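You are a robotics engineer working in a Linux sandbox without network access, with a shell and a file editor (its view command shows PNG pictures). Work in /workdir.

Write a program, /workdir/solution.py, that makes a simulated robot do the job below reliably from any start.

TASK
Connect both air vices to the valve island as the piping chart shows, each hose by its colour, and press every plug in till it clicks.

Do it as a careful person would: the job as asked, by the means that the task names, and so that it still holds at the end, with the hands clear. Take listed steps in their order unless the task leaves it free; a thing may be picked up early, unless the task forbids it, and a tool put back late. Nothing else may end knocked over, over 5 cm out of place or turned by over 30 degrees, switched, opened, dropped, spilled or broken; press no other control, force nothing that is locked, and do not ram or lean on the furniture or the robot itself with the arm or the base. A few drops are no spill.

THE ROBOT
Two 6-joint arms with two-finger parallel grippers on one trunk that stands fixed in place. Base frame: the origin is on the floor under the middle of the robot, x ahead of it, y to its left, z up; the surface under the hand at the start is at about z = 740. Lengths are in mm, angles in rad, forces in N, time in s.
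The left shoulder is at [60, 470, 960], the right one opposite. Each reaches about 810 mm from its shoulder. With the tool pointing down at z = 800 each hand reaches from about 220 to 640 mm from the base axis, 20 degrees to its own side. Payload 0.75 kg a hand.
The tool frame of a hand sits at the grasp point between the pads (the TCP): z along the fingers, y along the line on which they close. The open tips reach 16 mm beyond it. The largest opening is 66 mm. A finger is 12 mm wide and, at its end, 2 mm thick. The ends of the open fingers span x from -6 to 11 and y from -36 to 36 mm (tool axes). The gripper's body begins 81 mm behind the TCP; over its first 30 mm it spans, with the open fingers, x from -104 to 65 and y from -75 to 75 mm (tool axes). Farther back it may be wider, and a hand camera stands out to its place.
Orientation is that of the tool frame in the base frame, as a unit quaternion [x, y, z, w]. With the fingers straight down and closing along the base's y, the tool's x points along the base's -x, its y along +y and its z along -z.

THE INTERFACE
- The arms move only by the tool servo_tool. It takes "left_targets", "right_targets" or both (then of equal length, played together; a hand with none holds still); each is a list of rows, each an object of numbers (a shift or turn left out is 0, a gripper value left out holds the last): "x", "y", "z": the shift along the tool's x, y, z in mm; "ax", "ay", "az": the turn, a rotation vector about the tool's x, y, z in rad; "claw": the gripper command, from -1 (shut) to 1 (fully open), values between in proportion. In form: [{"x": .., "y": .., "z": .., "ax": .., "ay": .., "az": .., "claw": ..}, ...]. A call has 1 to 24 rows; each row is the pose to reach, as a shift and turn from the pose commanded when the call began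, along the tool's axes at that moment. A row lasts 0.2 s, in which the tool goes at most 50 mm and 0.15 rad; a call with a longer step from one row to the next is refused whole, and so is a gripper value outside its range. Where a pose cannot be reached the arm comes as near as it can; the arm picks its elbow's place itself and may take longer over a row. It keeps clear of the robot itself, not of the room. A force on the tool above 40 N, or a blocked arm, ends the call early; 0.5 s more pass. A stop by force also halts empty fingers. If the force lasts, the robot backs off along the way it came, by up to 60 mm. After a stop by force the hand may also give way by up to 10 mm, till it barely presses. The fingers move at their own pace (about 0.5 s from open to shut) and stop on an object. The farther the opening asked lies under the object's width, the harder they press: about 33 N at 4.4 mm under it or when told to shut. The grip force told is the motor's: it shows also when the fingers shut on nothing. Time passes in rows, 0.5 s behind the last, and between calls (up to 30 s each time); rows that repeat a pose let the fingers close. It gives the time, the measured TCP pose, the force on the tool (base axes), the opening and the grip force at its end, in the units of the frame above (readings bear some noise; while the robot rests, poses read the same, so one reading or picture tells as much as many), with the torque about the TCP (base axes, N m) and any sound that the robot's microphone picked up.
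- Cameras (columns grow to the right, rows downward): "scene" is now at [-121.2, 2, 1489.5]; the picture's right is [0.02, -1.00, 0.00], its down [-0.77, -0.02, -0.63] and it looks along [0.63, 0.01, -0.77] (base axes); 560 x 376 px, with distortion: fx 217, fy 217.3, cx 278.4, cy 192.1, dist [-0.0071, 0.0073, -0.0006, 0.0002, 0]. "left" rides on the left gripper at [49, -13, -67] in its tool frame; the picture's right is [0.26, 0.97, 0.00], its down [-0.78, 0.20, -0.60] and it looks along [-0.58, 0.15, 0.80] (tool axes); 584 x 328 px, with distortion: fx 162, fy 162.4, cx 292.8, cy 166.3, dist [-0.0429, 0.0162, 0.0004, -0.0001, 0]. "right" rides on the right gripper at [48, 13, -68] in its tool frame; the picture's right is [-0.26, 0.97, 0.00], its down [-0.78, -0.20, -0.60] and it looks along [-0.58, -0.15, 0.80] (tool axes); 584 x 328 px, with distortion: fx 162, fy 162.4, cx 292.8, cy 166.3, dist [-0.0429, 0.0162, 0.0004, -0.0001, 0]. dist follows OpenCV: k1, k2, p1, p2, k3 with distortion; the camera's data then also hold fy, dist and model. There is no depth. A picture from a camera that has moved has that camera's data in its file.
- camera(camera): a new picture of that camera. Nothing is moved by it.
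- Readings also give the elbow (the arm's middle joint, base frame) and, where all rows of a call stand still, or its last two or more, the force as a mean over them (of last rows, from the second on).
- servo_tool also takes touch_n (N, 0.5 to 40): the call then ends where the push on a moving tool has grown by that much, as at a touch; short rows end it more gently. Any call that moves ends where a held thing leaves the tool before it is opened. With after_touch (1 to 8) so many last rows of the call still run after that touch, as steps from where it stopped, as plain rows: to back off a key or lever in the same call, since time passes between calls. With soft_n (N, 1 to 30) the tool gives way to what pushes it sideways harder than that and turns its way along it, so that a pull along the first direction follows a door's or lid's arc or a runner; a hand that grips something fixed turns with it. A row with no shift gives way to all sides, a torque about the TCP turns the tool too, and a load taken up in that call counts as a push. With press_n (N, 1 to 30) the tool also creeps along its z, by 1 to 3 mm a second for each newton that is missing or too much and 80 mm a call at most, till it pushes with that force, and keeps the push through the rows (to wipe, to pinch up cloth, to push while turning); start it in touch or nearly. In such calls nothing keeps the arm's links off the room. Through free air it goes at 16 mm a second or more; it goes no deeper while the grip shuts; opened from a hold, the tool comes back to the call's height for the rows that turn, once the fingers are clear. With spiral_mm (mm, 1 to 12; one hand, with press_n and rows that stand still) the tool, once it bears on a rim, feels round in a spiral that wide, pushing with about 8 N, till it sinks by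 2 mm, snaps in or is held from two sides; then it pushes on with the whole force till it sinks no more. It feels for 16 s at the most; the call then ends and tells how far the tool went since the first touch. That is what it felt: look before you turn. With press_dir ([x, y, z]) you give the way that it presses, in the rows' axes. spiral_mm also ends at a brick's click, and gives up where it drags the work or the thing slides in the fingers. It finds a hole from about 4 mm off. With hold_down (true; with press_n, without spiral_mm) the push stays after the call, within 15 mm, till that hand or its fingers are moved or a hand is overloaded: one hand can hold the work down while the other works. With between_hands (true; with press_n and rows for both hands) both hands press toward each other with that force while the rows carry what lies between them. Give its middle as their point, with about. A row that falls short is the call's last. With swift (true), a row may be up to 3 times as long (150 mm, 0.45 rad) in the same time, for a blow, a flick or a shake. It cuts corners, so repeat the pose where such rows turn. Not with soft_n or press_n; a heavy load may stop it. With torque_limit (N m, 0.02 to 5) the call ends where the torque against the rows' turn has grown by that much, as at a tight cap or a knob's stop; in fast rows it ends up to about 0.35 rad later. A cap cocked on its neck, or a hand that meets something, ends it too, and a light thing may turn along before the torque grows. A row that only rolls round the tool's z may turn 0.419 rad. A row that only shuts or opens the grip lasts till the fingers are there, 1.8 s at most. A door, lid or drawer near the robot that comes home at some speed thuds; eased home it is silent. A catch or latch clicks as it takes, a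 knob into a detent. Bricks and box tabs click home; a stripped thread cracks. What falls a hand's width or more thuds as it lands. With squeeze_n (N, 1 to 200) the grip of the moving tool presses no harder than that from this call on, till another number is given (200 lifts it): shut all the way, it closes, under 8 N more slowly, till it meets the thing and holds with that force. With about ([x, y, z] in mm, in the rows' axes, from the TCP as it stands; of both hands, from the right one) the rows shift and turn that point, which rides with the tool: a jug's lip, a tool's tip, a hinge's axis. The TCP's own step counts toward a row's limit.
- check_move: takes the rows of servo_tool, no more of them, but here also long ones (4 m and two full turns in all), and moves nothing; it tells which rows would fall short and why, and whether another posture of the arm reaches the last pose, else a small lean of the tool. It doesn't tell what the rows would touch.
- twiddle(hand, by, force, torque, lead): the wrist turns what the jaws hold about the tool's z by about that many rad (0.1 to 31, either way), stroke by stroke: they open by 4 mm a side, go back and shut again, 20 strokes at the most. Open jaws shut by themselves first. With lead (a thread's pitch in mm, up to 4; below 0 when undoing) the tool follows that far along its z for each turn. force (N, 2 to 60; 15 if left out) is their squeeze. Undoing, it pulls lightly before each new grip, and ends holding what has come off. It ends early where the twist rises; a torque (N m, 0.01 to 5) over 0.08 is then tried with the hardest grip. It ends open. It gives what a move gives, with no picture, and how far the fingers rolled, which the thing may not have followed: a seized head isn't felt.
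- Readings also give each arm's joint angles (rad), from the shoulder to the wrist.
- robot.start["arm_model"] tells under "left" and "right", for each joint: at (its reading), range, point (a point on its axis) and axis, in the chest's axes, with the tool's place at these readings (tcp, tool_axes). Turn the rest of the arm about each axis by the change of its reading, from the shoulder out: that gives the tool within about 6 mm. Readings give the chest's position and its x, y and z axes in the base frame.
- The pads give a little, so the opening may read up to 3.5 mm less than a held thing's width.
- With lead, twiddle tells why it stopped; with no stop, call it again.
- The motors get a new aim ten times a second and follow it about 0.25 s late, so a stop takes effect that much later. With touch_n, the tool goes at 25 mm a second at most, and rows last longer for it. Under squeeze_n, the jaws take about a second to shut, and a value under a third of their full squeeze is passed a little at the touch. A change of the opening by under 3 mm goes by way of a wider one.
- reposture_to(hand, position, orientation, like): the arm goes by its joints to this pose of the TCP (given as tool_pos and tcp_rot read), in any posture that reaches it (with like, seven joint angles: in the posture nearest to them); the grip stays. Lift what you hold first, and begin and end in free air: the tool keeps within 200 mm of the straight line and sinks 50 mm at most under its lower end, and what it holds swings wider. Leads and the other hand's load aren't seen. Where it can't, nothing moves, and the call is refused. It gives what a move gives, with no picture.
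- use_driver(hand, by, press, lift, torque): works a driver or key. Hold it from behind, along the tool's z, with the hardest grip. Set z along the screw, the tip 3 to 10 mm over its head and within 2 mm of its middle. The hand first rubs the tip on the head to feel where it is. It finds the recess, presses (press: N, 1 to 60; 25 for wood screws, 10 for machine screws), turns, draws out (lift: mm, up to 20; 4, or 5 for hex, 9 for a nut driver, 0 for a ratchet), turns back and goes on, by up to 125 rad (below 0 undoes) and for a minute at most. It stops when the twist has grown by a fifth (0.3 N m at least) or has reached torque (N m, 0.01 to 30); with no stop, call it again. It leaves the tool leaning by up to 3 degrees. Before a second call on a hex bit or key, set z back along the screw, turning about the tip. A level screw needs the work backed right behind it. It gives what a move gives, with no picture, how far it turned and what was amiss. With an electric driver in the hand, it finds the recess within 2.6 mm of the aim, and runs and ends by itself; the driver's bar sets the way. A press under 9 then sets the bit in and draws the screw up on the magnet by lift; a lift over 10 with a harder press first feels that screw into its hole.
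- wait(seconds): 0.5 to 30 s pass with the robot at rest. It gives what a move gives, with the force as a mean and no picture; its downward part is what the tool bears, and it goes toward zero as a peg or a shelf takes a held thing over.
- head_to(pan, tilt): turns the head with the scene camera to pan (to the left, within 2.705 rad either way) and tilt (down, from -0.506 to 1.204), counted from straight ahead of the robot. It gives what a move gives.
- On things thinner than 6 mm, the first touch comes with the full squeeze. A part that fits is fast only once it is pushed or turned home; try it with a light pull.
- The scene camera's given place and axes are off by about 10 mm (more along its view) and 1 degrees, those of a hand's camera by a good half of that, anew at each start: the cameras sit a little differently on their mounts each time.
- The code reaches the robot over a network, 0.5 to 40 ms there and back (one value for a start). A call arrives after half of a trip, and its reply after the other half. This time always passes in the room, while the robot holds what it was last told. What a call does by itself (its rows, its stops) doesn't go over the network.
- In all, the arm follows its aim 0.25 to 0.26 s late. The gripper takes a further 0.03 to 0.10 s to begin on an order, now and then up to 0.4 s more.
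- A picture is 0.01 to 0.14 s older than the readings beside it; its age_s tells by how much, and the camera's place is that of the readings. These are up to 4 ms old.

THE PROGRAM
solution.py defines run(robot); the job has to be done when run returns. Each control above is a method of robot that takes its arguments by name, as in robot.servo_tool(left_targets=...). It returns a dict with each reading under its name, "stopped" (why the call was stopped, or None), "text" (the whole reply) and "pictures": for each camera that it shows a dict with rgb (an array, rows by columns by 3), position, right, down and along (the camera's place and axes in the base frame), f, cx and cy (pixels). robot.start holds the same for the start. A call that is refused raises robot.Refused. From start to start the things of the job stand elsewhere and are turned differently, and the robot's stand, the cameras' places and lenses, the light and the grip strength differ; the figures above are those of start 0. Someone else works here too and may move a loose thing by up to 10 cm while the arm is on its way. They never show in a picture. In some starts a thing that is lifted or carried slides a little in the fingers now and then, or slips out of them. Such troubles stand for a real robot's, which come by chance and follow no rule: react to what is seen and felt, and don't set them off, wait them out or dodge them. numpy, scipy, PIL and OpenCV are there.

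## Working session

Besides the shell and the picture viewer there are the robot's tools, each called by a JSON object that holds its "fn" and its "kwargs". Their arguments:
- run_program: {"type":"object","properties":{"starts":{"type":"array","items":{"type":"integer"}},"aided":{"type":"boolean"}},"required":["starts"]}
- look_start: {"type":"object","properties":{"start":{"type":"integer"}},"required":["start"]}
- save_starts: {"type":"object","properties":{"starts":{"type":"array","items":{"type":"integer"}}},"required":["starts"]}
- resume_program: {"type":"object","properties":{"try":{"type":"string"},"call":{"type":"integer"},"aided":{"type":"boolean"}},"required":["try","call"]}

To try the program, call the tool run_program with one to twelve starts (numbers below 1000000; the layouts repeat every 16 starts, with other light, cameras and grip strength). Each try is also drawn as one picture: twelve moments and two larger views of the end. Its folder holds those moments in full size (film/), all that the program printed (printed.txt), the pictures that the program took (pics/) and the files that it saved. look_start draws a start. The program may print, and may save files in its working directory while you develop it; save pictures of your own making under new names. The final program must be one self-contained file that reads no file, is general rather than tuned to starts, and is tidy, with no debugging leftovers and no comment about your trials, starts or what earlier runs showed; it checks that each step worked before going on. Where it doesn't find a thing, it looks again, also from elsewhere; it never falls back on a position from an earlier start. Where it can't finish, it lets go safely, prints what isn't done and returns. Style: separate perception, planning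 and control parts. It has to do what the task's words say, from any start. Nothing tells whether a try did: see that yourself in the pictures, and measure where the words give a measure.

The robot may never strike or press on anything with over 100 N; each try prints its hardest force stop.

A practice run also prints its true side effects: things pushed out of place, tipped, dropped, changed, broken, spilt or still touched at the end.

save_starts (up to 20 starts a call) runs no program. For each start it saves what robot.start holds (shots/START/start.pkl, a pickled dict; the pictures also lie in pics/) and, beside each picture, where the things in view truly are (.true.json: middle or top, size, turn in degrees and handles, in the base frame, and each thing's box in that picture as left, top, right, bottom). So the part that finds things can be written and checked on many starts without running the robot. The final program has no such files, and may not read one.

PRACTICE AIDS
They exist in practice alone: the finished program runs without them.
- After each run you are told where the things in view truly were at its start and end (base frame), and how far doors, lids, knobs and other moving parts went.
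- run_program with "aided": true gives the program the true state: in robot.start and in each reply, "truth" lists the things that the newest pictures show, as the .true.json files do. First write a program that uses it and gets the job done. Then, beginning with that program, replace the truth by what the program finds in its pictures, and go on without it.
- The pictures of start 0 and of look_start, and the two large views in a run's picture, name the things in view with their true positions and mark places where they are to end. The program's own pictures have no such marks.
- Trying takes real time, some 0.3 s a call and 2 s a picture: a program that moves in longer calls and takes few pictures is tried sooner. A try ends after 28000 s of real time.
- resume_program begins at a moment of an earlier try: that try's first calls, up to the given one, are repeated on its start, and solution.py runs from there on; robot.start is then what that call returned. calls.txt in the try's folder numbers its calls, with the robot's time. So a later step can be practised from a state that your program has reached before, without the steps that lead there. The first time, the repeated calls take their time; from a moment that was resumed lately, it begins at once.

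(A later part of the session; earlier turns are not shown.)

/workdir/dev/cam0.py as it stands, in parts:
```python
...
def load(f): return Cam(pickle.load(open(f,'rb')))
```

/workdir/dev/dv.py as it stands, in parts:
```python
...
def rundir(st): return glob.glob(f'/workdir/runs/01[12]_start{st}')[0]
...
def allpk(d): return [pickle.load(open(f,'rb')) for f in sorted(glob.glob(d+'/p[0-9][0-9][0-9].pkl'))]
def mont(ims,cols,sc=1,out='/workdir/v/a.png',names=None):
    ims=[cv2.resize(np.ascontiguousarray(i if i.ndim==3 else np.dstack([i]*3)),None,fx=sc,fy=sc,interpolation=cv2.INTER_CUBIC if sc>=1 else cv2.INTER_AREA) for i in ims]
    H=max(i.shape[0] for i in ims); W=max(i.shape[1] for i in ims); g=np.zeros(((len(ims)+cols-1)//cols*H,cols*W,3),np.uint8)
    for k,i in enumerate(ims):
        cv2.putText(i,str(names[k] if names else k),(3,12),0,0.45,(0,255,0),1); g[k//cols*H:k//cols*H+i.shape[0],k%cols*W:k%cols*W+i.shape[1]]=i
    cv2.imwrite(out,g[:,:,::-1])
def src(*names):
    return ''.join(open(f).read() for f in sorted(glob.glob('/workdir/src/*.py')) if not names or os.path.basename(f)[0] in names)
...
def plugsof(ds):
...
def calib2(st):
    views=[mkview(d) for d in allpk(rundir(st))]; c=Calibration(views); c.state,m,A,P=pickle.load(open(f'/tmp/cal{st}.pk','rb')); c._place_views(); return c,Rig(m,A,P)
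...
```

```bash
cd /workdir; cat dev/rec.py dev/s1.py dev/dv.py
```

```text
# ---- development only: records every call
import pickle, time
np.set_printoptions(suppress=True, linewidth=220, precision=2)
class Rec:
    def __init__(s, robot):
        s.r = robot; s.start = robot.start; s.Refused = robot.Refused; s.n = 0; s.last = dict(robot.start); s.calls = 0; s.truth = robot.start.get('truth'); s.tag = ''
    def __getattr__(s, name):
        f = getattr(s.r, name)
        def g(**kw):
            res = f(**kw); s.calls += 1
            s.last.update({k: v for k, v in res.items() if k not in ('pictures',)})
            if name == 'camera':
                d = dict(res['pictures'][kw['camera']]); d['cam'] = kw['camera']; d['call'] = s.calls; d['tag'] = s.tag
                d['reading'] = {k: v for k, v in s.last.items() if k not in ('pictures', 'text', 'arm_model', 'truth')}; d['truth'] = s.truth = res.get('truth')
                pickle.dump(d, open(f'p{s.n:03d}.pkl', 'wb')); s.n += 1
            return res
        return g

VIEWS=[((300,430,1080),(380,350,750),(1,0,0)),((270,300,970),(290,300,748),(1,0,0)),((400,380,950),(530,350,800),(1,0,0.5)),((470,430,950),(520,270,790),(0.5,-1,0.5)),
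 ((380,200,980),(400,260,748),(0,-1,0)),((470,250,980),(540,230,800),(1,0.4,0)),((370,190,930),(540,260,800),(0,0,1)),((410,100,940),(540,110,790),(0,0,1)),
 ((450,40,970),(540,-20,800),(1,-0.5,0)),((300,60,970),(320,0,748),(1,-0.3,0)),((380,130,980),(380,60,748),(0.3,1,0)),((350,120,1080),(600,50,830),(0,0,1))]
def surveyq(h):
    m=np.array([1,SIDE[h],1.]); return [inverse(h,*viewing_pose(h,e*m,t*m,a*m)) for e,t,a in VIEWS]
def run(robot):
    robot=Rec(robot); cmd={}
    def rep(h,q):
        p,R=forward(h,q); robot.reposture_to(hand=h,position=p.tolist(),orientation=Rotation.from_matrix(R).as_quat().tolist(),like=np.insert(q,2,0).tolist()); cmd[h]=q
    def jm(h,q):
        q0=cmd[h]; fine=[forward(h,q0+(q-q0)*f) for f in np.linspace(0,1,21)]
        n=int(np.ceil(20*max(max(norm(a[0]-b[0])/40,norm(rotvec(a[1].T@b[1]))/0.13) for a,b in zip(fine,fine[1:]))))+1
        P=[forward(h,q0+(q-q0)*f) for f in np.linspace(0,1,n+1)[1:]]; P.append(P[-1]); p0,R0=forward(h,q0)
        for k in range(0,len(P),24):
            rows=[dict(zip(['x','y','z','ax','ay','az'],map(float,np.r_[R0.T@(p-p0),rotvec(R0.T@R)]))) for p,R in P[k:k+24]]
            r=robot.servo_tool(**{h+'_targets':rows}); p0,R0=P[k:k+24][-1]
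            if r['stopped']: print('STOP',r['stopped'])
        cmd[h]=q
    for h in SIDE: rep(h,surveyq(h)[0])
    robot.head_to(pan=0,tilt=0.9); robot.camera(camera='scene')
    for h in SIDE:
        Q=surveyq(h)
        for q in Q: jm(h,q); robot.camera(camera=h)
        jm(h,Q[0])
import glob,pickle,sys,time,os
import numpy as np,cv2
np.set_printoptions(suppress=True,linewidth=220,precision=2)
def rundir(st): return glob.glob(f'/workdir/runs/01[12]_start{st}')[0]
def pk(d,i): return pickle.load(open(f'{d}/p{i:03d}.pkl','rb'))
def allpk(d): return [pickle.load(open(f,'rb')) for f in sorted(glob.glob(d+'/p[0-9][0-9][0-9].pkl'))]
def mont(ims,cols,sc=1,out='/workdir/v/a.png',names=None):
    ims=[cv2.resize(np.ascontiguousarray(i if i.ndim==3 else np.dstack([i]*3)),None,fx=sc,fy=sc,interpolation=cv2.INTER_CUBIC if sc>=1 else cv2.INTER_AREA) for i in ims]
    H=max(i.shape[0] for i in ims); W=max(i.shape[1] for i in ims); g=np.zeros(((len(ims)+cols-1)//cols*H,cols*W,3),np.uint8)
    for k,i in enumerate(ims):
        cv2.putText(i,str(names[k] if names else k),(3,12),0,0.45,(0,255,0),1); g[k//cols*H:k//cols*H+i.shape[0],k%cols*W:k%cols*W+i.shape[1]]=i
    cv2.imwrite(out,g[:,:,::-1])
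def src(*names):
    return ''.join(open(f).read() for f in sorted(glob.glob('/workdir/src/*.py')) if not names or os.path.basename(f)[0] in names)
def motor(r,h):
    q=np.delete(np.array(r[h+'_joint angles']),2); p,R=forward(h,q); J=jacobian(h,q); w=np.array([1,1,1,100,100,100.])
    e=np.r_[np.array(r[h+'_tool_pos'])-p,rotvec(Rotation.from_quat(r[h+'_tcp_rot']).as_matrix()@R.T)]
    A=J*w[:,None]; return q+np.linalg.solve(A.T@A+200**2*np.eye(6),A.T@(e*w))
def mkview(d):
    h=d['cam']; v=View(h,d,motor(d['reading'],h),d['reading'][h+'_width']) if h in SIDE else View(h,d); v.d=d; return v
def plugsof(ds):
    P={}
    for d in ds:
        T=d['truth']; ends=[np.array(e) for t in T if 'air hose' in t['name'] for e in t['corners']]
        for t in T:
            if 'plug' in t['name'] and ends:
                c=np.array(t['centre']); e=min(ends,key=lambda e:abs(np.linalg.norm(e-c)-23))
                if abs(np.linalg.norm(e-c)-23)<2.5: P[tuple(c)]=(t['name'].split()[0],c,(c-e)/np.linalg.norm(c-e))
    return list(P.values())
def calib(st):
    views=[mkview(d) for d in allpk(rundir(st))]; c=Calibration(views)
    for t in pickle.load(open(f'/tmp/tr{st}.pk','rb')): c.add(t)
    c.solve((20,8,3,1.2)); return c
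def calib2(st):
    views=[mkview(d) for d in allpk(rundir(st))]; c=Calibration(views); c.state,m,A,P=pickle.load(open(f'/tmp/cal{st}.pk','rb')); c._place_views(); return c,Rig(m,A,P)
def ang(a,b): return np.degrees(np.arccos(np.clip(a@b,-1,1)))
def crop(v,p,plugs,sz=150,mm=55,tint=None):
    c=v.project(p); r=max(int(mm*v.focal[0]/max(v.depth(p),30)),8); k=sz/(2*r)
    M=np.array([[k,0,sz/2-k*c[0]],[0,k,sz/2-k*c[1]]]); src_=v.rgb if tint is None else np.dstack([(v.tint(tint)*255*(0.4+0.6*v.clear())).astype(np.uint8)]*3)
    im=cv2.warpAffine(src_,M,(sz,sz),flags=cv2.INTER_CUBIC)
    for pl,col in plugs:
        B=frame(pl.axis,np.array([.3,.5,.8])); a=np.linspace(0,2*np.pi,24); ring=np.c_[np.cos(a),np.sin(a)]@B[:,:2].T
        for (s0,s1),rad_ in ((PLUG_BODY,PLUG_RADIUS),((PLUG_BODY[1],23),3)):
            P=np.r_[pl.middle+s0*pl.axis+rad_*ring,pl.middle+s1*pl.axis+rad_*ring]; uv=v.project(P)*k+M[:,2]
            cv2.polylines(im,[cv2.convexHull(np.round(uv*8).astype(np.int32))],True,col,1,cv2.LINE_AA,3)
    return im
```

```bash
cd /workdir; cat dev/bot3.py dev/bot4.py dev/e6.py dev/e7.py dev/c9.py dev/c4.py dev/c8.py; ls /tmp/cal*.pk /tmp/tr*.pk | head -40
```

```text
class Bot3(Bot2):
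    def __init__(s,robot,st):
        Bot2.__init__(s,robot); s.off={h:D(np.array(CAL[st,h][:6])) for h in SIDE}; s.st=st
    def q(s,h):
        qm=joints(s.last,h); return min(ik(h,*s.pose(h)) or [qm],key=lambda a:np.abs(a-qm).sum())
    def true(s,h): return fk(h,s.q(h)+s.off[h])
    def qfor(s,h,p,R,near=None):
        near=s.q(h) if near is None else near
        return min(ik(h,np.array(p,float),R),key=lambda a:np.abs(a-near).sum())-s.off[h]
    def tj(s,h,p,R,**kw): return s.jmove(h,s.qfor(h,p,R),**kw)
    def tl(s,h,p,R,**kw): return s.lmove(h,*fk(h,s.qfor(h,p,R)),**kw)
    def fine(s,h,p,R,n=4,tol=1.0):
        for i in range(n):
            pt,Rt=s.true(h); e=np.array(p)-pt
            print('   fine err',e.round(1),np.degrees(logR(R@Rt.T)).round(1))
            if np.linalg.norm(e)<tol: break
            s.lmove(h,s.cmd[h][0]+e*0.8,rv(logR(R@Rt.T)*0.8)@s.cmd[h][1])
    def st_(s,h,tag):
        l=s.last; p,R=s.true(h)
        print(tag,h,'t',l['t'],'true',p.round(1),'z',R[:,2].round(3),'F',l[h+'_ft_force'],'M',l[h+'_moment'],'w',l[h+'_width'],l[h+'_grasp_force'],'stop',l['stopped'])
    def extra(s):
        return [x for x in s.last['text'].split('\n') if not x.startswith(('left_','right_','chest','head','t:','left j','right j'))]
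def graspR(d,a):
    d=unit(d); z=d*np.sin(D(a))+np.array([0,0,-1])*np.cos(D(a)); return frame(z,d)
def lookat(h,c,target,up=(0,0,1)):
    # tool pose that puts the camera at c looking (tool z) so that the target is a bit above the fingertips
    v=unit(np.array(target,float)-c); u=unit(np.array([-0.2,0.14*SIDE[h],0.97]))
    A=frame(u,[1,0,0]); B=frame(v,-np.array(up,float)); R=B@A.T
    return np.array(c)-R@[48,-13*SIDE[h],-68],R
PLAY=D(np.array([0.25,1.25,0.7,0.4,0.45,0.45]))
COMP=D(np.array([0.15,0.32,0.25,0.8,0.55,0.8]))
class Bot4(Bot3):
    def qc(s,h):
        qm=s.q(h); return min(ik(h,*s.cmd[h]) or [qm],key=lambda a:np.abs(a-qm).sum())
    def sync(s,h,q):
        p,R=fk(h,q); s.upd(s.r.reposture_to(hand=h,position=p.tolist(),orientation=Rot.from_matrix(R).as_quat().tolist(),like=np.insert(q,2,0).tolist())); s.cmd[h]=(p,R)
        print('sync e',np.degrees(q-s.q(h)).round(2))
    def qsend(s,h,qs,**kw):
        poses=[]; prev=s.qc(h)
        for q in qs:
            a,b=fk(h,prev),fk(h,q); n=int(max(np.linalg.norm(a[0]-b[0])/40,np.linalg.norm(logR(a[1].T@b[1]))/0.13))+1
            poses+=[fk(h,prev+(q-prev)*(k+1)/n) for k in range(n)]; prev=q
        return s.send(h,poses,**kw)
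    def descent(s,h,q,d=(0,0,-1)):
        J=jac(h,q); J=J*np.array([1,1,1,300,300,300])[:,None]
        return J.T@np.linalg.solve(J@J.T+25*np.eye(6),np.r_[d,0,0,0])
    def hop(s,h,p,R,n=3,tol=0.7,d=(0,0,-1),**kw):
        goal=s.qfor(h,p,R); sg=np.where(s.descent(h,goal,d)>=-1e-5,1.,-1.)
        if not hasattr(s,'bias'): s.bias={}
        key=(h,tuple(sg)); bias=s.bias.get(key,sg*PLAY*0.7)
        for i in range(n):
            q=goal+bias
            s.qsend(h,[q-sg*PLAY*2.2,q-sg*PLAY*2.2,q-sg*PLAY*1.2,q-sg*PLAY*0.5,q-sg*PLAY*0.2,q,q],**kw)
            bias=q-s.q(h); pt,Rt=s.true(h); e=np.array(p)-pt
            print('   hop err',e.round(1),np.degrees(logR(R@Rt.T)).round(1),'e',np.degrees(bias).round(2))
            s.bias[key]=bias
            if np.linalg.norm(e)<tol: break
    def logq(s,h,tag):
        q=s.q(h); J=jac(h,q); J[:3]/=1000; l=s.last; p,R=s.true(h)
        print(tag,p.round(1),'z',R[:,2].round(3),'e',np.degrees(s.qc(h)-q).round(2),'JtF',(J.T@np.r_[l[h+'_ft_force'],l[h+'_moment']]).round(1),'F',l[h+'_ft_force'],'w',l[h+'_width'],[x for x in s.extra() if 'stops so far' not in x])
np.set_printoptions(suppress=True,linewidth=250)
def run(robot):
    b=Bot4(robot,2); h='left'
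    for k in SIDE: b.sync(k,ik(k,np.array([300,430*SIDE[k],1020.]),pitched(0))[0])
    b.upd(robot.head_to(pan=0.15,tilt=0.9))
    P=np.array([408,245,748.]); d=np.array([0.03,1,0]); R=graspR(d,35)
    G=P-unit(d)*1-R@[2,0,10]
    b.tj(h,G+[0,0,100],R,claw=0.1)
    b.hop(h,G+[0,0,20],R)
    p0,R0=b.cmd[h]
    for dz in (18,26):
        b.lmove(h,p0-[0,0,dz],R0,hold=2,step=5); b.logq(h,f'down {dz}')
    b.lmove(h,p0-[0,0,23],R0,hold=2,step=5)
    b.claw(h,-1); b.logq(h,'shut'); c,ax=plugtruth(b,h,'a2',P)
    b.tl(h,G+[0,0,120],R,claw=-1); b.logq(h,'lift'); c,ax=plugtruth(b,h,'a3',P+[0,0,120])
    R2=pitched(55,-40); O=np.array([510.7,347.3,823.])
    b.tj(h,[330,400,930],pitched(55,-70)); b.logq(h,'turned'); b.pic('scene','b0'); print(np.degrees(b.q(h)))
    b.tj(h,O+[-5,5,90],R2); b.logq(h,'hover'); d=b.pic('scene','b1'); print(np.degrees(b.q(h)),[(t['centre'],t['tilt']) for t in d['truth'] if t['name']=='yellow hose plug'])
    b.tj('right',*lookat('right',np.array([430,100,880.]),[510,340,830]))
    for i,dz in enumerate((25,8,5)):
        c,ax=plugtruth(b,h,f'c{i}',b.true(h)[0]); e=O+[0,0,dz]-(c+23*ax)
        b.hop(h,b.true(h)[0]+e,R2)
    plugtruth(b,h,'c4',b.true(h)[0]); b.pic('right','c5')
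    p0,R0=b.cmd[h]
    for dz in (5,8,11,14):
        b.lmove(h,p0-[0,0,dz],R0,hold=2,step=5); b.logq(h,f'down {dz}'); plugtruth(b,h,f'd{dz}',b.true(h)[0])
    q0=b.qc(h); J=jac(h,b.q(h))[:3]/1000
    for F in (4,8,12,16,20,24,28):
        b.qsend(h,[q0+COMP*(J.T@[0,0,-F])]*3); b.logq(h,f'push {F}'); plugtruth(b,h,f'f{F}',b.true(h)[0])
        if b.last['stopped'] or 'click' in b.last['text']: break
    b.pic('right','g0')
np.set_printoptions(suppress=True,linewidth=250)
def run(robot):
    b=Bot4(robot,2); h='left'
    R=b.true(h)[1]; pd=(R.T@[0,0,-1.]).tolist(); b.logq(h,'start')
    res=b.upd(robot.servo_tool(left_targets=[{'claw':-1}]*4,press_n=6,press_dir=pd,spiral_mm=4)); b.cmd[h]=b.pose(h); b.logq(h,'spiral')
    plugtruth(b,h,'d0',b.true(h)[0])
    q0=b.qc(h); J=jac(h,b.q(h))[:3]/1000; dn=b.descent(h,q0)
    for F in (4,8,12,16,20,24,28,32):
        b.qsend(h,[q0+COMP*(J.T@[0,0,-F])+dn*F/6]*3,claw=-1); b.logq(h,f'push {F}'); plugtruth(b,h,f'f{F:02d}',b.true(h)[0])
        if b.last['stopped'] or 'click' in b.last['text']: break
    b.pic('right','g0')
exec(open('/workdir/dev/dv.py').read()); exec(src('a','b','c','d'))
for st in map(int,sys.argv[1:]):
    c,rig=calib2(st); PL=plugsof([v.d for v in c.views]); views=[c.views[k] for k in (0,1,2,10,12,13,14,22,24)]
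    for col in COLOURS:
        t0=time.time(); P=find_plugs(views,col,[],800); t1=time.time(); H=find_hoses(views,col,P)
        o=[]
        for p in P:
            t=min(PL,key=lambda t:norm(t[1]-p.middle)); o.append(f'{(p.middle-t[1]).round().astype(int)}{ang(p.axis,t[2]):.0f}')
        print(st,col[0],len(P),' '.join(o),[(round(h.fit,2),int(norm(h.plugs[0].middle-h.plugs[1].middle))) for h in H],round(t1-t0,1),round(time.time()-t1,1))
exec(open('/workdir/dev/dv.py').read()); exec(src('a','b'))
ims=[]
for st in range(16):
    t0=time.time(); views=[mkview(d) for d in allpk(rundir(st))]
    tr=feature_tracks(views); t1=time.time(); pickle.dump(tr,open(f'/tmp/tr{st}.pk','wb'))
    c=Calibration(views)
    for t in tr: c.add(t)
    c.solve((20,8,3,1.2)); k=c.sightings[:,0].astype(int)
    print(st,len(tr),len(c.points),'t',round(t1-t0,1),np.bincount(k[c.misses<1],minlength=25))
    for h in SIDE:
        vs=[v for v in views if v.name==h]; a=np.clip(np.percentile([v.rgb for v in vs],80,axis=0)*1.6,0,255).astype(np.uint8)
        m=vs[0].clear(); a[cv2.morphologyEx(m,cv2.MORPH_GRADIENT,np.ones((2,2)))>0]=(255,0,0)
        if st in(0,3,7,8,10,11,12,13): ims.append(a[90:])
mont(ims,4,0.8)
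exec(open('/workdir/dev/dv.py').read()); exec(src('a','b','c'))
for st in range(16):
    c=calib(st); rig=find_rig(c); PL=plugsof([v.d for v in c.views]); o=[]
    pickle.dump((c.state,rig.middle,rig.axes,rig.ports),open(f'/tmp/cal{st}.pk','wb'))
    for n in c.names:
        S={'blue':[],'plate':[]}
        for v in c.views:
            if v.name!=n: continue
            rgb=v.rgb.astype(np.float32)+2; cast=np.median((rgb/rgb[...,1:2])[::4,::4],axis=(0,1)); f=cv2.GaussianBlur(rgb,(0,0),1.0)/cast
            def add(k,P):
                val,seen=v.sample(f,np.array(P,float)); val=val[seen]; r,g,b=val.T; ok=(b-r)/(b+r+25)>0.35; S[k]+=list(((g-r)/(b-r+1e-6))[ok])
            rng=np.random.default_rng(0)
            for col,p,a in PL:
                if col=='blue' and p[0]<440 and (n=='scene' or norm(p-v.place)<330): add(col,p+rng.uniform(-10,10,(60,3)))
            add('plate',rig.middle+(rng.uniform([-52,170,10],[-35,410,10],(200,3))*np.c_[np.ones(200),rng.choice([-1,1],200),np.ones(200)])@rig.axes.T)
        o+=[n[0],np.percentile(S['blue'],[50,90]) if S['blue'] else None,np.percentile(S['plate'],[10,50])]
    print(st,*o)
/tmp/cal0.pk
/tmp/cal1.pk
/tmp/cal10.pk
/tmp/cal11.pk
/tmp/cal12.pk
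/tmp/cal13.pk
/tmp/cal14.pk
/tmp/cal15.pk
/tmp/cal2.pk
/tmp/cal3.pk
/tmp/cal4.pk
/tmp/cal5.pk
/tmp/cal6.pk
/tmp/cal7.pk
/tmp/cal8.pk
/tmp/cal9.pk
/tmp/tr0.pk
/tmp/tr1.pk
/tmp/tr10.pk
/tmp/tr11.pk
/tmp/tr12.pk
/tmp/tr13.pk
/tmp/tr14.pk
/tmp/tr15.pk
/tmp/tr2.pk
/tmp/tr3.pk
/tmp/tr4.pk
/tmp/tr5.pk
/tmp/tr6.pk
/tmp/tr7.pk
/tmp/tr8.pk
/tmp/tr9.pk
```

View /workdir/start0/pics/000_scene.png

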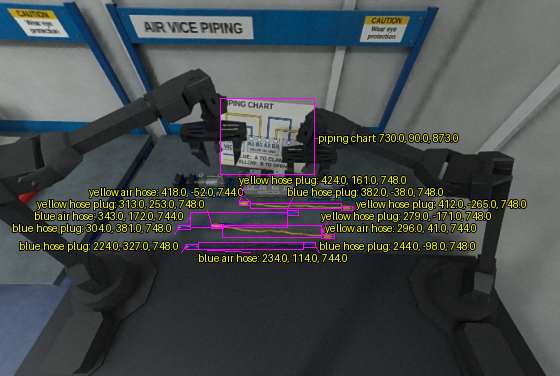

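```bash
cd /workdir; ls runs/010_start2 runs/010_start2/film; cat runs/010_start2/printed.txt | tail -60
```

```text
runs/010_start2:
calls.txt
d0.pkl
d0.png
f04.pkl
f04.png
f08.pkl
f08.png
f12.pkl
f12.png
f16.pkl
f16.png
f20.pkl
f20.png
f24.pkl
f24.png
f28.pkl
f28.png
f32.pkl
f32.png
film
film.png
g0.pkl
g0.png
pics
printed.txt
solution.py

runs/010_start2/film:
00_0s.png
01_8s.png
02_14s.png
03_19s.png
04_25s.png
05_32s.png
06_38s.png
07_44s.png
08_50s.png
09_56s.png
10_61s.png
11_64s.png
start [508.7 355.1 858.8] z [ 0.627 -0.528 -0.573] e [0. 0. 0. 0. 0. 0.] JtF [-0.3 -2.3 -2.4  0.4  0.3 -0. ] F [3.0, -0.4, 4.8] w 16.8 ['taken']
spiral [506.1 353.2 847.4] z [ 0.643 -0.538 -0.545] e [0. 0. 0. 0. 0. 0.] JtF [-0.3 -0.5  0.5  0.  -0.2  0. ] F [-2.4, 0.7, 2.3] w 16.8 ['the left tool went since the first touch: [-3.2, -1.0, -6.9]', 'stopped in row 4 (left hand): it sank and bears again, or is held from two sides; the commanded pose is now the measured one']
   plug [511. 345. 840.] axis [ 0.    0.04 -1.  ] tilt 3 tip [511. 346. 817.]
push 4 [506.1 353.2 847.3] z [ 0.642 -0.539 -0.545] e [ 0.02  0.67  0.31  0.14 -0.26 -0.18] JtF [ 0.8 -2.4  0.1 -0.1  0.9  0. ] F [-5.4, -0.7, 6.7] w 16.8 []
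   plug [511. 344. 840.] axis [ 0.  0. -1.] tilt 3 tip [511. 344. 817.]
push 8 [506.2 353.3 846.9] z [ 0.642 -0.539 -0.545] e [ 0.04  1.3   0.62  0.12 -0.54 -0.31] JtF [ 0.3 -4.2 -2.4  0.3  1.6 -0. ] F [-1.1, -0.3, 9.5] w 16.8 []
   plug [511. 345. 840.] axis [ 0.    0.04 -1.  ] tilt 3 tip [511. 346. 817.]
push 12 [506.2 353.2 845.6] z [ 0.643 -0.537 -0.546] e [-0.05  1.8   0.89 -0.27 -0.72 -0.36] JtF [ 0.3 -5.6 -4.4  0.7  2.2  0. ] F [2.3, -1.1, 11.3] w 16.8 []
   plug [511. 345. 839.] axis [ 0.    0.04 -1.  ] tilt 3 tip [511. 346. 816.]
push 16 [506.1 353.3 841.8] z [ 0.642 -0.534 -0.549] e [-0.11  1.91  1.19 -0.96 -0.98  0.14] JtF [ 0.1 -6.5 -7.4  1.2  2.5 -0. ] F [10.6, -2.4, 11.1] w 16.8 ['heard: snap']
   plug [510. 345. 835.] axis [-0.04  0.04 -1.  ] tilt 3 tip [509. 346. 812.]
push 20 [505.6 353.6 841.2] z [ 0.642 -0.532 -0.552] e [-0.14  2.64  1.38 -1.03 -1.06  0.05] JtF [ 0.6 -8.3 -7.2  1.2  3.4  0.1] F [5.8, -2.6, 16.0] w 16.8 []
   plug [510. 345. 835.] axis [ 0.  0. -1.] tilt 1 tip [510. 345. 812.]
push 24 [505.5 353.7 840.9] z [ 0.644 -0.532 -0.55 ] e [-0.13  3.24  1.58 -1.42 -1.46  0.46] JtF [ -0.4 -11.9 -11.5   2.    3.8   0. ] F [13.2, -2.4, 23.3] w 16.8 []
   plug [510. 345. 835.] axis [ 0.  0. -1.] tilt 0 tip [510. 345. 812.]
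push 28 [505.7 354.2 840.6] z [ 0.646 -0.529 -0.55 ] e [-0.16  3.92  1.77 -1.92 -1.66  0.32] JtF [  0.8 -12.6 -10.5   1.8   4.8   0.2] F [8.0, -4.2, 25.4] w 16.8 []
   plug [510. 345. 835.] axis [ 0.  0. -1.] tilt 0 tip [510. 345. 812.]
push 32 [505.6 354.3 840.3] z [ 0.646 -0.529 -0.55 ] e [-0.14  4.57  2.03 -1.97 -1.95  0.23] JtF [  0.3 -15.3 -11.9   1.8   5.5  -0. ] F [7.0, -1.8, 31.8] w 16.8 []
   plug [510. 345. 835.] axis [ 0.04 -0.04 -1.  ] tilt 0 tip [511. 344. 812.]
```

View /workdir/runs/010_start2/film.png

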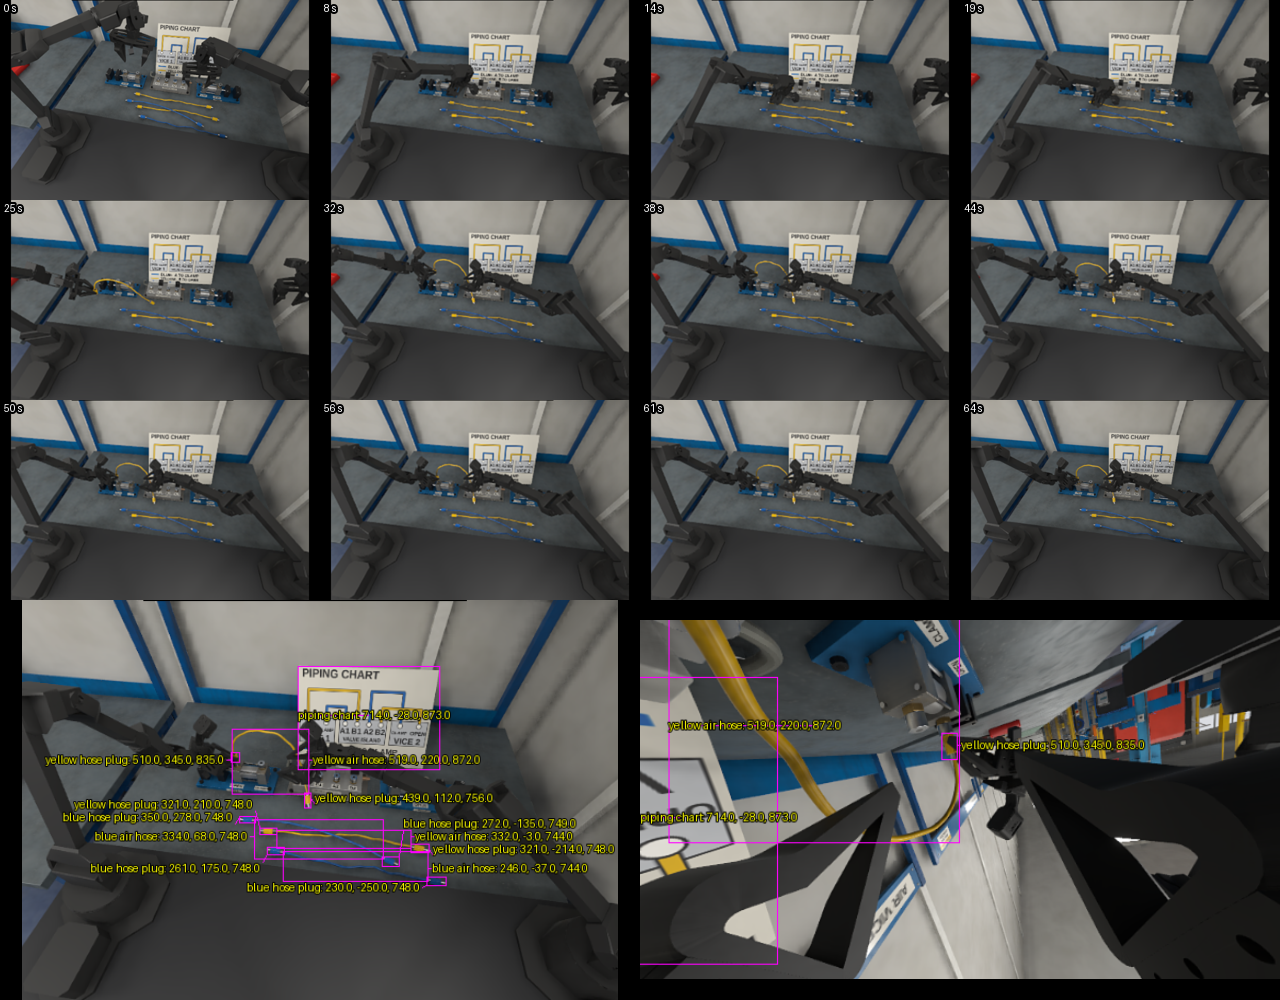

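```bash
cd /workdir; cat > /tmp/x.py <<'E'
exec(open('/workdir/dev/dv.py').read()); exec(src('a','b'))
ds=allpk(rundir(2))
mont([ds[k]['rgb'] for k in (0,1,2,3,4,5,6,7,8,9,10,11)],3,0.9)
for st in range(16):
    ds=allpk(rundir(st)); PL=plugsof(ds); T=ds[0]['truth']
    hs={}
    for d in ds:
        for t in d['truth']:
            if 'air hose' in t['name']: hs[tuple(np.round(t['corners'][0]))]=t
    print(st,[ (t['name'][0],np.round(t['corners'][0][:2]).astype(int).tolist(),np.round(t['corners'][1][:2]).astype(int).tolist()) for t in sorted(hs.values(),key=lambda t:t['corners'][0][0]+t['corners'][1][0])])
print(ds[0]['truth'])
E
python3 /tmp/x.py
```

```text
0 [('b', [225, 304], [243, -75]), ('y', [280, -148], [280, -148]), ('b', [308, 358], [377, -15]), ('y', [423, 138], [413, -242])]
1 [('b', [264, -51], [264, -51]), ('b', [306, -171], [306, -171]), ('y', [299, 115], [344, -262]), ('y', [387, 137], [421, -242])]
2 [('b', [232, -227], [232, -227]), ('b', [281, -114], [281, -114]), ('y', [323, 187], [325, -192]), ('y', [407, 222], [396, -158])]
3 [('b', [218, -117], [218, -117]), ('y', [243, -189], [243, -189]), ('b', [386, -128], [386, -128]), ('y', [386, 197], [400, -182])]
4 [('y', [237, -84], [237, -84]), ('b', [300, 382], [292, 2]), ('b', [310, -133], [310, -133]), ('y', [402, 284], [426, -95])]
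5 [('b', [222, 209], [223, -171]), ('y', [318, 134], [342, -246]), ('b', [344, 265], [370, -114]), ('y', [404, -187], [404, -187])]
6 [('b', [287, 359], [309, -20]), ('y', [320, -143], [320, -143]), ('y', [379, 264], [443, -109]), ('b', [427, 21], [427, 21])]
7 [('b', [230, -50], [230, -50]), ('y', [242, 231], [298, -144]), ('b', [362, -77], [362, -77]), ('y', [376, -275], [376, -275])]
8 [('b', [332, 29], [332, 29]), ('y', [376, 130], [382, -250]), ('y', [434, 129], [438, -251]), ('b', [444, 360], [479, -19])]
9 [('b', [279, -57], [279, -57]), ('y', [365, 48], [416, -328]), ('b', [425, -103], [425, -103]), ('y', [450, 157], [456, -224])]
10 [('b', [297, -70], [297, -70]), ('y', [304, -168], [304, -168]), ('y', [329, 228], [488, -112]), ('b', [412, -45], [412, -45])]
11 [('b', [244, -161], [244, -161]), ('y', [316, -376], [316, -376]), ('b', [390, 158], [388, -222]), ('y', [410, 34], [427, -345])]
12 [('b', [234, -138], [234, -138]), ('y', [326, 155], [369, -223]), ('b', [335, 238], [373, -140]), ('y', [405, 147], [418, -233])]
13 [('b', [265, -107], [265, -107]), ('y', [299, -92], [299, -92]), ('b', [324, 164], [349, -215]), ('y', [400, -207], [400, -207])]
14 [('b', [322, 333], [326, -47]), ('y', [336, -199], [336, -199]), ('b', [403, 333], [409, -47]), ('y', [456, 234], [446, -146])]
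15 [('b', [283, 46], [283, 46]), ('y', [310, 182], [327, -197]), ('b', [330, 263], [371, -115]), ('y', [425, 340], [424, -39])]
[{'name': 'blue air hose', 'centre': [336.0, 228.0, 744.0], 'corners': [[283.0, 46.0, 748.0], [283.0, 46.0, 748.0], [381.0, 413.0, 748.0], [381.0, 413.0, 748.0]], 'top_z': 748.0}, {'name': 'blue hose plug', 'centre': [385.0, 436.0, 748.0], 'size': [16.0, 18.0, 46.0], 'yaw': 155.0, 'tilt': 90, 'foot_top_z': [740.0, 756.0]}, {'name': 'blue hose plug', 'centre': [276.0, 24.0, 748.0], 'size': [16.0, 18.0, 46.0], 'yaw': 156.0, 'tilt': 90, 'foot_top_z': [740.0, 756.0]}, {'name': 'yellow air hose', 'centre': [326.0, -7.0, 745.0], 'corners': [[310.0, 182.0, 750.0], [327.0, -197.0, 748.0], [327.0, -197.0, 748.0], [310.0, 182.0, 750.0]], 'top_z': 750.0}, {'name': 'yellow hose plug', 'centre': [307.0, 205.0, 749.0], 'size': [16.0, 18.0, 46.0], 'yaw': -80.0, 'tilt': 86, 'foot_top_z': [739.0, 758.0]}, {'name': 'yellow hose plug', 'centre': [326.0, -220.0, 748.0], 'size': [16.0, 18.0, 46.0], 'yaw': -179.0, 'tilt': 90, 'foot_top_z': [740.0, 756.0]}, {'name': 'blue air hose', 'centre': [355.0, 74.0, 746.0], 'corners': [[330.0, 263.0, 750.0], [371.0, -115.0, 748.0], [371.0, -115.0, 748.0], [330.0, 263.0, 750.0]], 'top_z': 750.0}, {'name': 'blue hose plug', 'centre': [326.0, 286.0, 749.0], 'size': [16.0, 18.0, 46.0], 'yaw': -81.0, 'tilt': 86, 'foot_top_z': [739.0, 758.0]}, {'name': 'blue hose plug', 'centre': [372.0, -138.0, 748.0], 'size': [16.0, 18.0, 46.0], 'yaw': 148.0, 'tilt': 90, 'foot_top_z': [740.0, 756.0]}, {'name': 'yellow air hose', 'centre': [417.0, 151.0, 744.0], 'corners': [[425.0, 340.0, 748.0], [424.0, -39.0, 748.0], [424.0, -39.0, 748.0], [425.0, 340.0, 748.0]], 'top_z': 748.0}, {'name': 'yellow hose plug', 'centre': [427.0, 363.0, 748.0], 'size':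 [16.0, 18.0, 46.0], 'yaw': 164.0, 'tilt': 90, 'foot_top_z': [740.0, 756.0]}, {'name': 'yellow hose plug', 'centre': [426.0, -62.0, 748.0], 'size': [16.0, 18.0, 46.0], 'yaw': -177.0, 'tilt': 90, 'foot_top_z': [740.0, 756.0]}]
```

View /workdir/v/a.png

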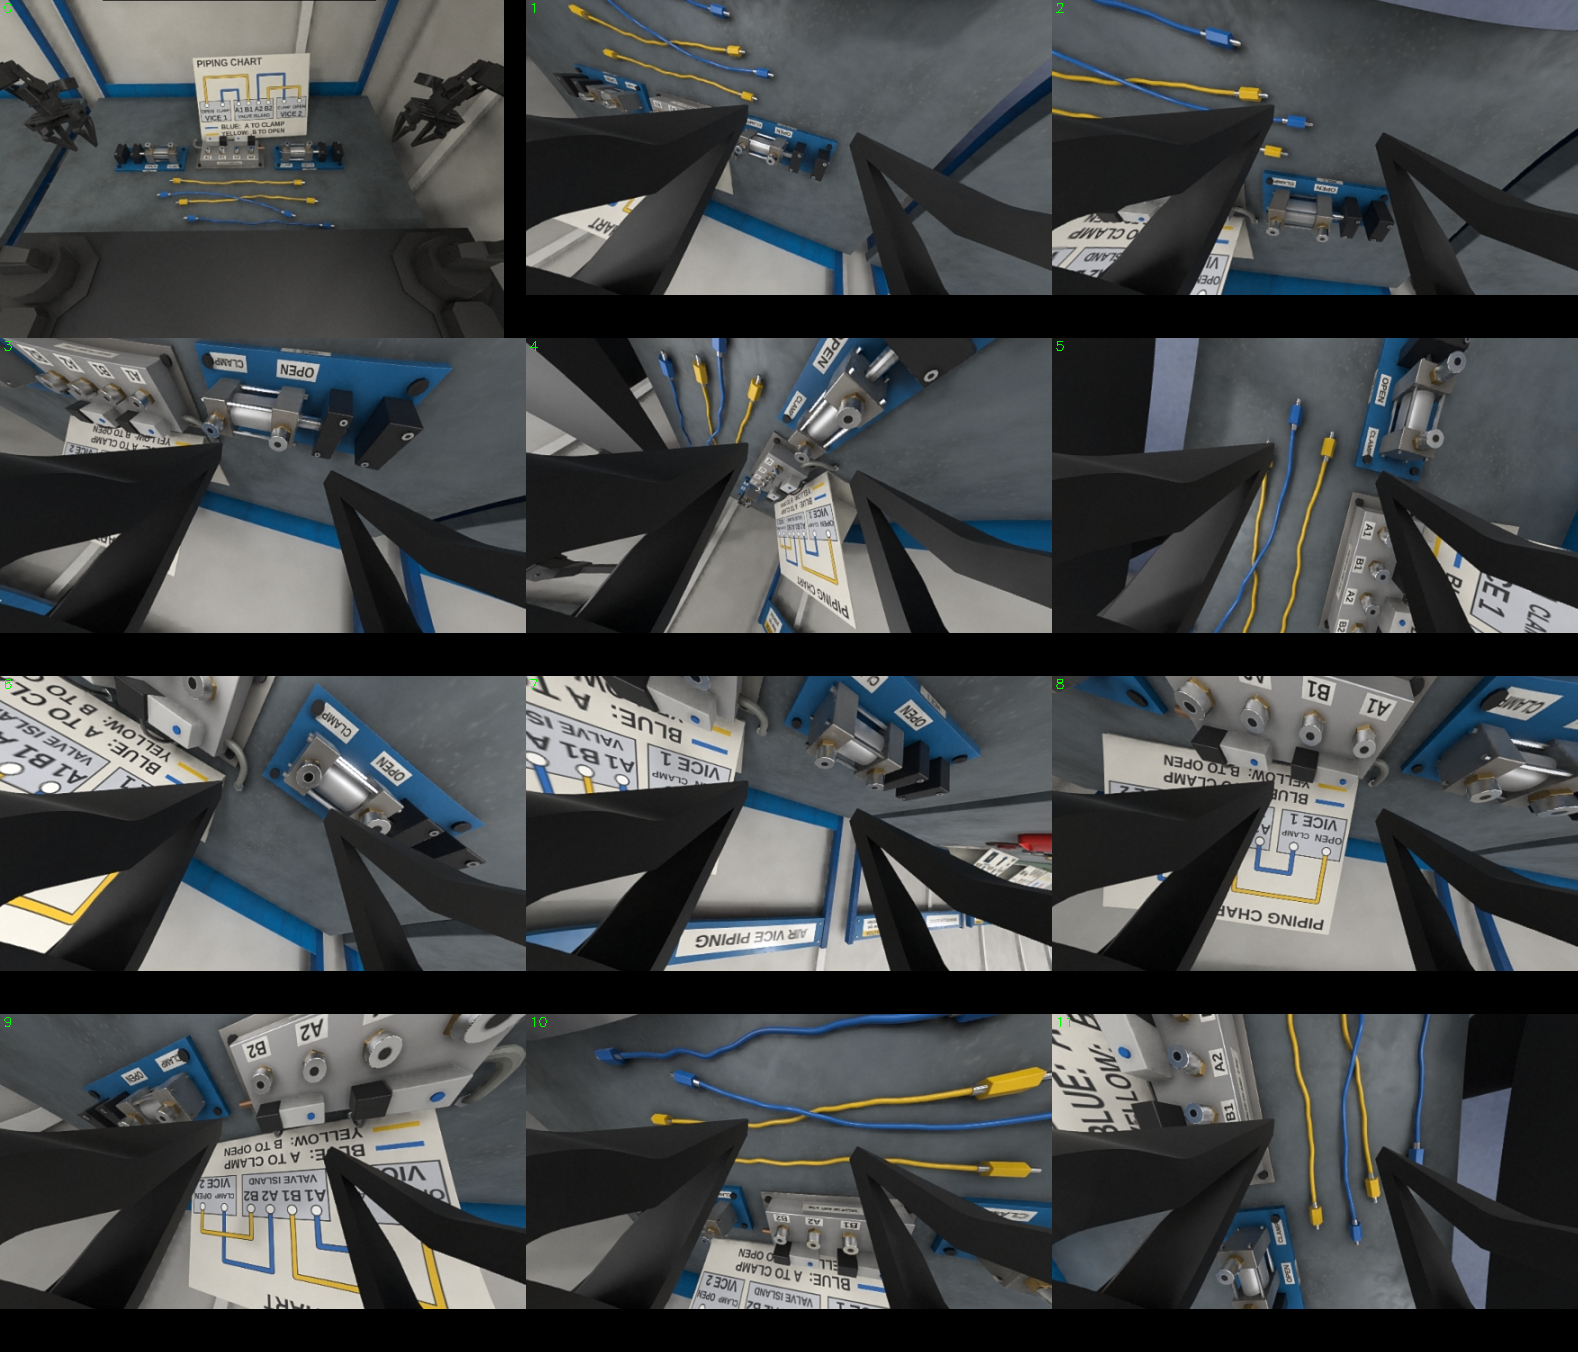

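```bash
cd /workdir; cat > /tmp/x.py <<'E'
exec(open('/workdir/dev/dv.py').read()); exec(src('a','b','c'))
for st in range(16):
    ds=allpk(rundir(st)); c,rig=calib2(st)
    hs={}
    for d in ds:
        for t in d['truth']:
            if 'air hose' in t['name']:
                C=np.array(t['corners']); a=C[C[:,1].argmax()]; b=C[C[:,1].argmin()]; hs[tuple(np.round(a))]=(t['name'][0],a,b)
    print(st,rig.middle[:2].round(),' '.join(f"{n}({a[0]:.0f},{a[1]+23:.0f})({b[0]:.0f},{b[1]-23:.0f})" for n,a,b in sorted(hs.values(),key=lambda t:t[1][0]+t[2][0])))
E
python3 /tmp/x.py; python3 - <<'E'
import pickle,numpy as np
d=pickle.load(open('/workdir/shots/0/start.pkl','rb'))
print(d.keys()); print(d['arm_model'])
E
```

```text
0 [511.  61.] b(225,327)(243,-98) y(311,253)(280,-171) b(308,381)(377,-38) y(423,161)(413,-265)
1 [515.  10.] b(306,349)(264,-74) y(299,138)(344,-285) b(367,226)(306,-194) y(387,160)(421,-265)
2 [507.  67.] b(259,175)(232,-250) b(351,278)(281,-137) y(323,210)(325,-215) y(407,245)(396,-181)
3 [513.   4.] b(264,282)(218,-140) y(306,209)(243,-212) y(386,220)(400,-205) b(429,269)(386,-151)
4 [510. 110.] y(274,317)(237,-107) b(300,405)(292,-21) b(357,267)(310,-156) y(402,307)(426,-118)
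5 [513.  16.] b(222,232)(223,-194) y(318,157)(342,-269) b(344,288)(370,-137) y(424,216)(404,-210)
6 [568. 110.] b(287,382)(309,-43) y(345,259)(320,-166) y(379,287)(443,-132) b(465,422)(427,-2)
7 [508.  13.] y(242,254)(298,-167) b(325,328)(230,-73) b(386,325)(362,-100) y(425,125)(376,-298)
8 [563.  65.] b(359,431)(332,6) y(376,153)(382,-273) y(434,152)(438,-274) b(444,383)(479,-42)
9 [555.   7.] b(341,341)(279,-80) y(365,71)(416,-351) b(443,300)(425,-126) y(450,180)(456,-247)
10 [561.  58.] b(355,329)(297,-93) y(361,231)(304,-191) y(329,251)(488,-135) b(452,351)(412,-68)
11 [507. -99.] b(279,240)(244,-184) y(330,27)(316,-399) b(390,181)(388,-245) y(410,57)(427,-368)
12 [511.   5.] b(260,264)(234,-161) y(326,178)(369,-246) b(335,261)(373,-163) y(405,170)(418,-256)
13 [515.   4.] b(303,294)(265,-130) b(324,187)(349,-238) y(400,293)(299,-115) y(416,196)(400,-230)
14 [569.  64.] b(322,356)(326,-70) y(356,203)(336,-222) b(403,356)(409,-70) y(456,257)(446,-169)
15 [503. 112.] y(310,205)(327,-220) b(381,436)(283,23) b(330,286)(371,-138) y(425,363)(424,-62)
dict_keys(['stopped', 'text', 't', 'left_tool_pos', 'left_tcp_rot', 'left_ft_force', 'left_moment', 'left_width', 'left_grasp_force', 'left_joint angles', 'left_elbow', 'right_tool_pos', 'right_tcp_rot', 'right_ft_force', 'right_moment', 'right_width', 'right_grasp_force', 'right_joint angles', 'right_elbow', 'chest position', 'chest axes', 'head pan, tilt', 'pictures', 'arm_model'])
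{'left': {'at': [0.87493, 0.13352, 0.0, 1.29713, 0.0, 1.72299, 0.87389], 'range': [[-3.05433, 3.05433], [-1.81514, 1.22173], [0.0, 0.0], [0.03491, 3.10669], [-3.05433, 3.05433], [-1.8326, 2.19911], [-3.05433, 3.05433]], 'point': [[60.0, 470.0, -48.0], [60.0, 470.0, 0.0], [60.0, 470.0, 0.0], [123.4, 394.1, 289.4], [250.4, 242.1, 317.4], [313.8, 166.1, 331.3], [313.0, 167.0, 226.6]], 'axis': [[0.0, 0.0, -1.0], [0.7675, 0.641, 0.0], [0.0, 0.0, 0.0], [0.7675, 0.641, 0.0], [-0.6347, 0.76, -0.1398], [0.7675, 0.641, 0.0001], [0.0076, -0.0093, 0.9999]], 'slides': [False, False, False, False, False, False, False], 'tcp': [312.4, 167.9, 131.6], 'tool_axes': [[-1.0, 0.0003, 0.0069], [0.0004, 1.0, 0.0093], [-0.0069, 0.0093, -0.9999]]}, 'right': {'at': [0.94894, 0.49567, 0.0, 1.06919, 0.0007, 1.59017, 0.94579], 'range': [[-3.05433, 3.05433], [-1.81514, 1.22173], [0.0, 0.0], [0.03491, 3.10669], [-3.05433, 3.05433], [-1.8326, 2.19911], [-3.05433, 3.05433]], 'point': [[60.0, -470.0, -48.1], [60.0, -470.0, 0.0], [60.0, -470.0, 0.0], [173.6, -311.4, 235.6], [290.1, -148.9, 236.8], [348.4, -67.6, 237.3], [347.5, -68.7, 132.6]], 'axis': [[0.0, 0.0, 1.0], [-0.8128, 0.5825, 0.0], [0.0, 0.0, 0.0], [-0.8128, 0.5825, 0.0], [0.5825, 0.8128, 0.0059], [-0.8128, 0.5825, 0.0007], [-0.0085, -0.0106, -0.9999]], 'slides': [False, False, False, False, False, False, False], 'tcp': [346.8, -69.7, 37.6], 'tool_axes': [[-1.0, -0.0024, 0.0077], [-0.0025, 0.9999, -0.0106], [-0.0077, -0.0106, -0.9999]]}}
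```

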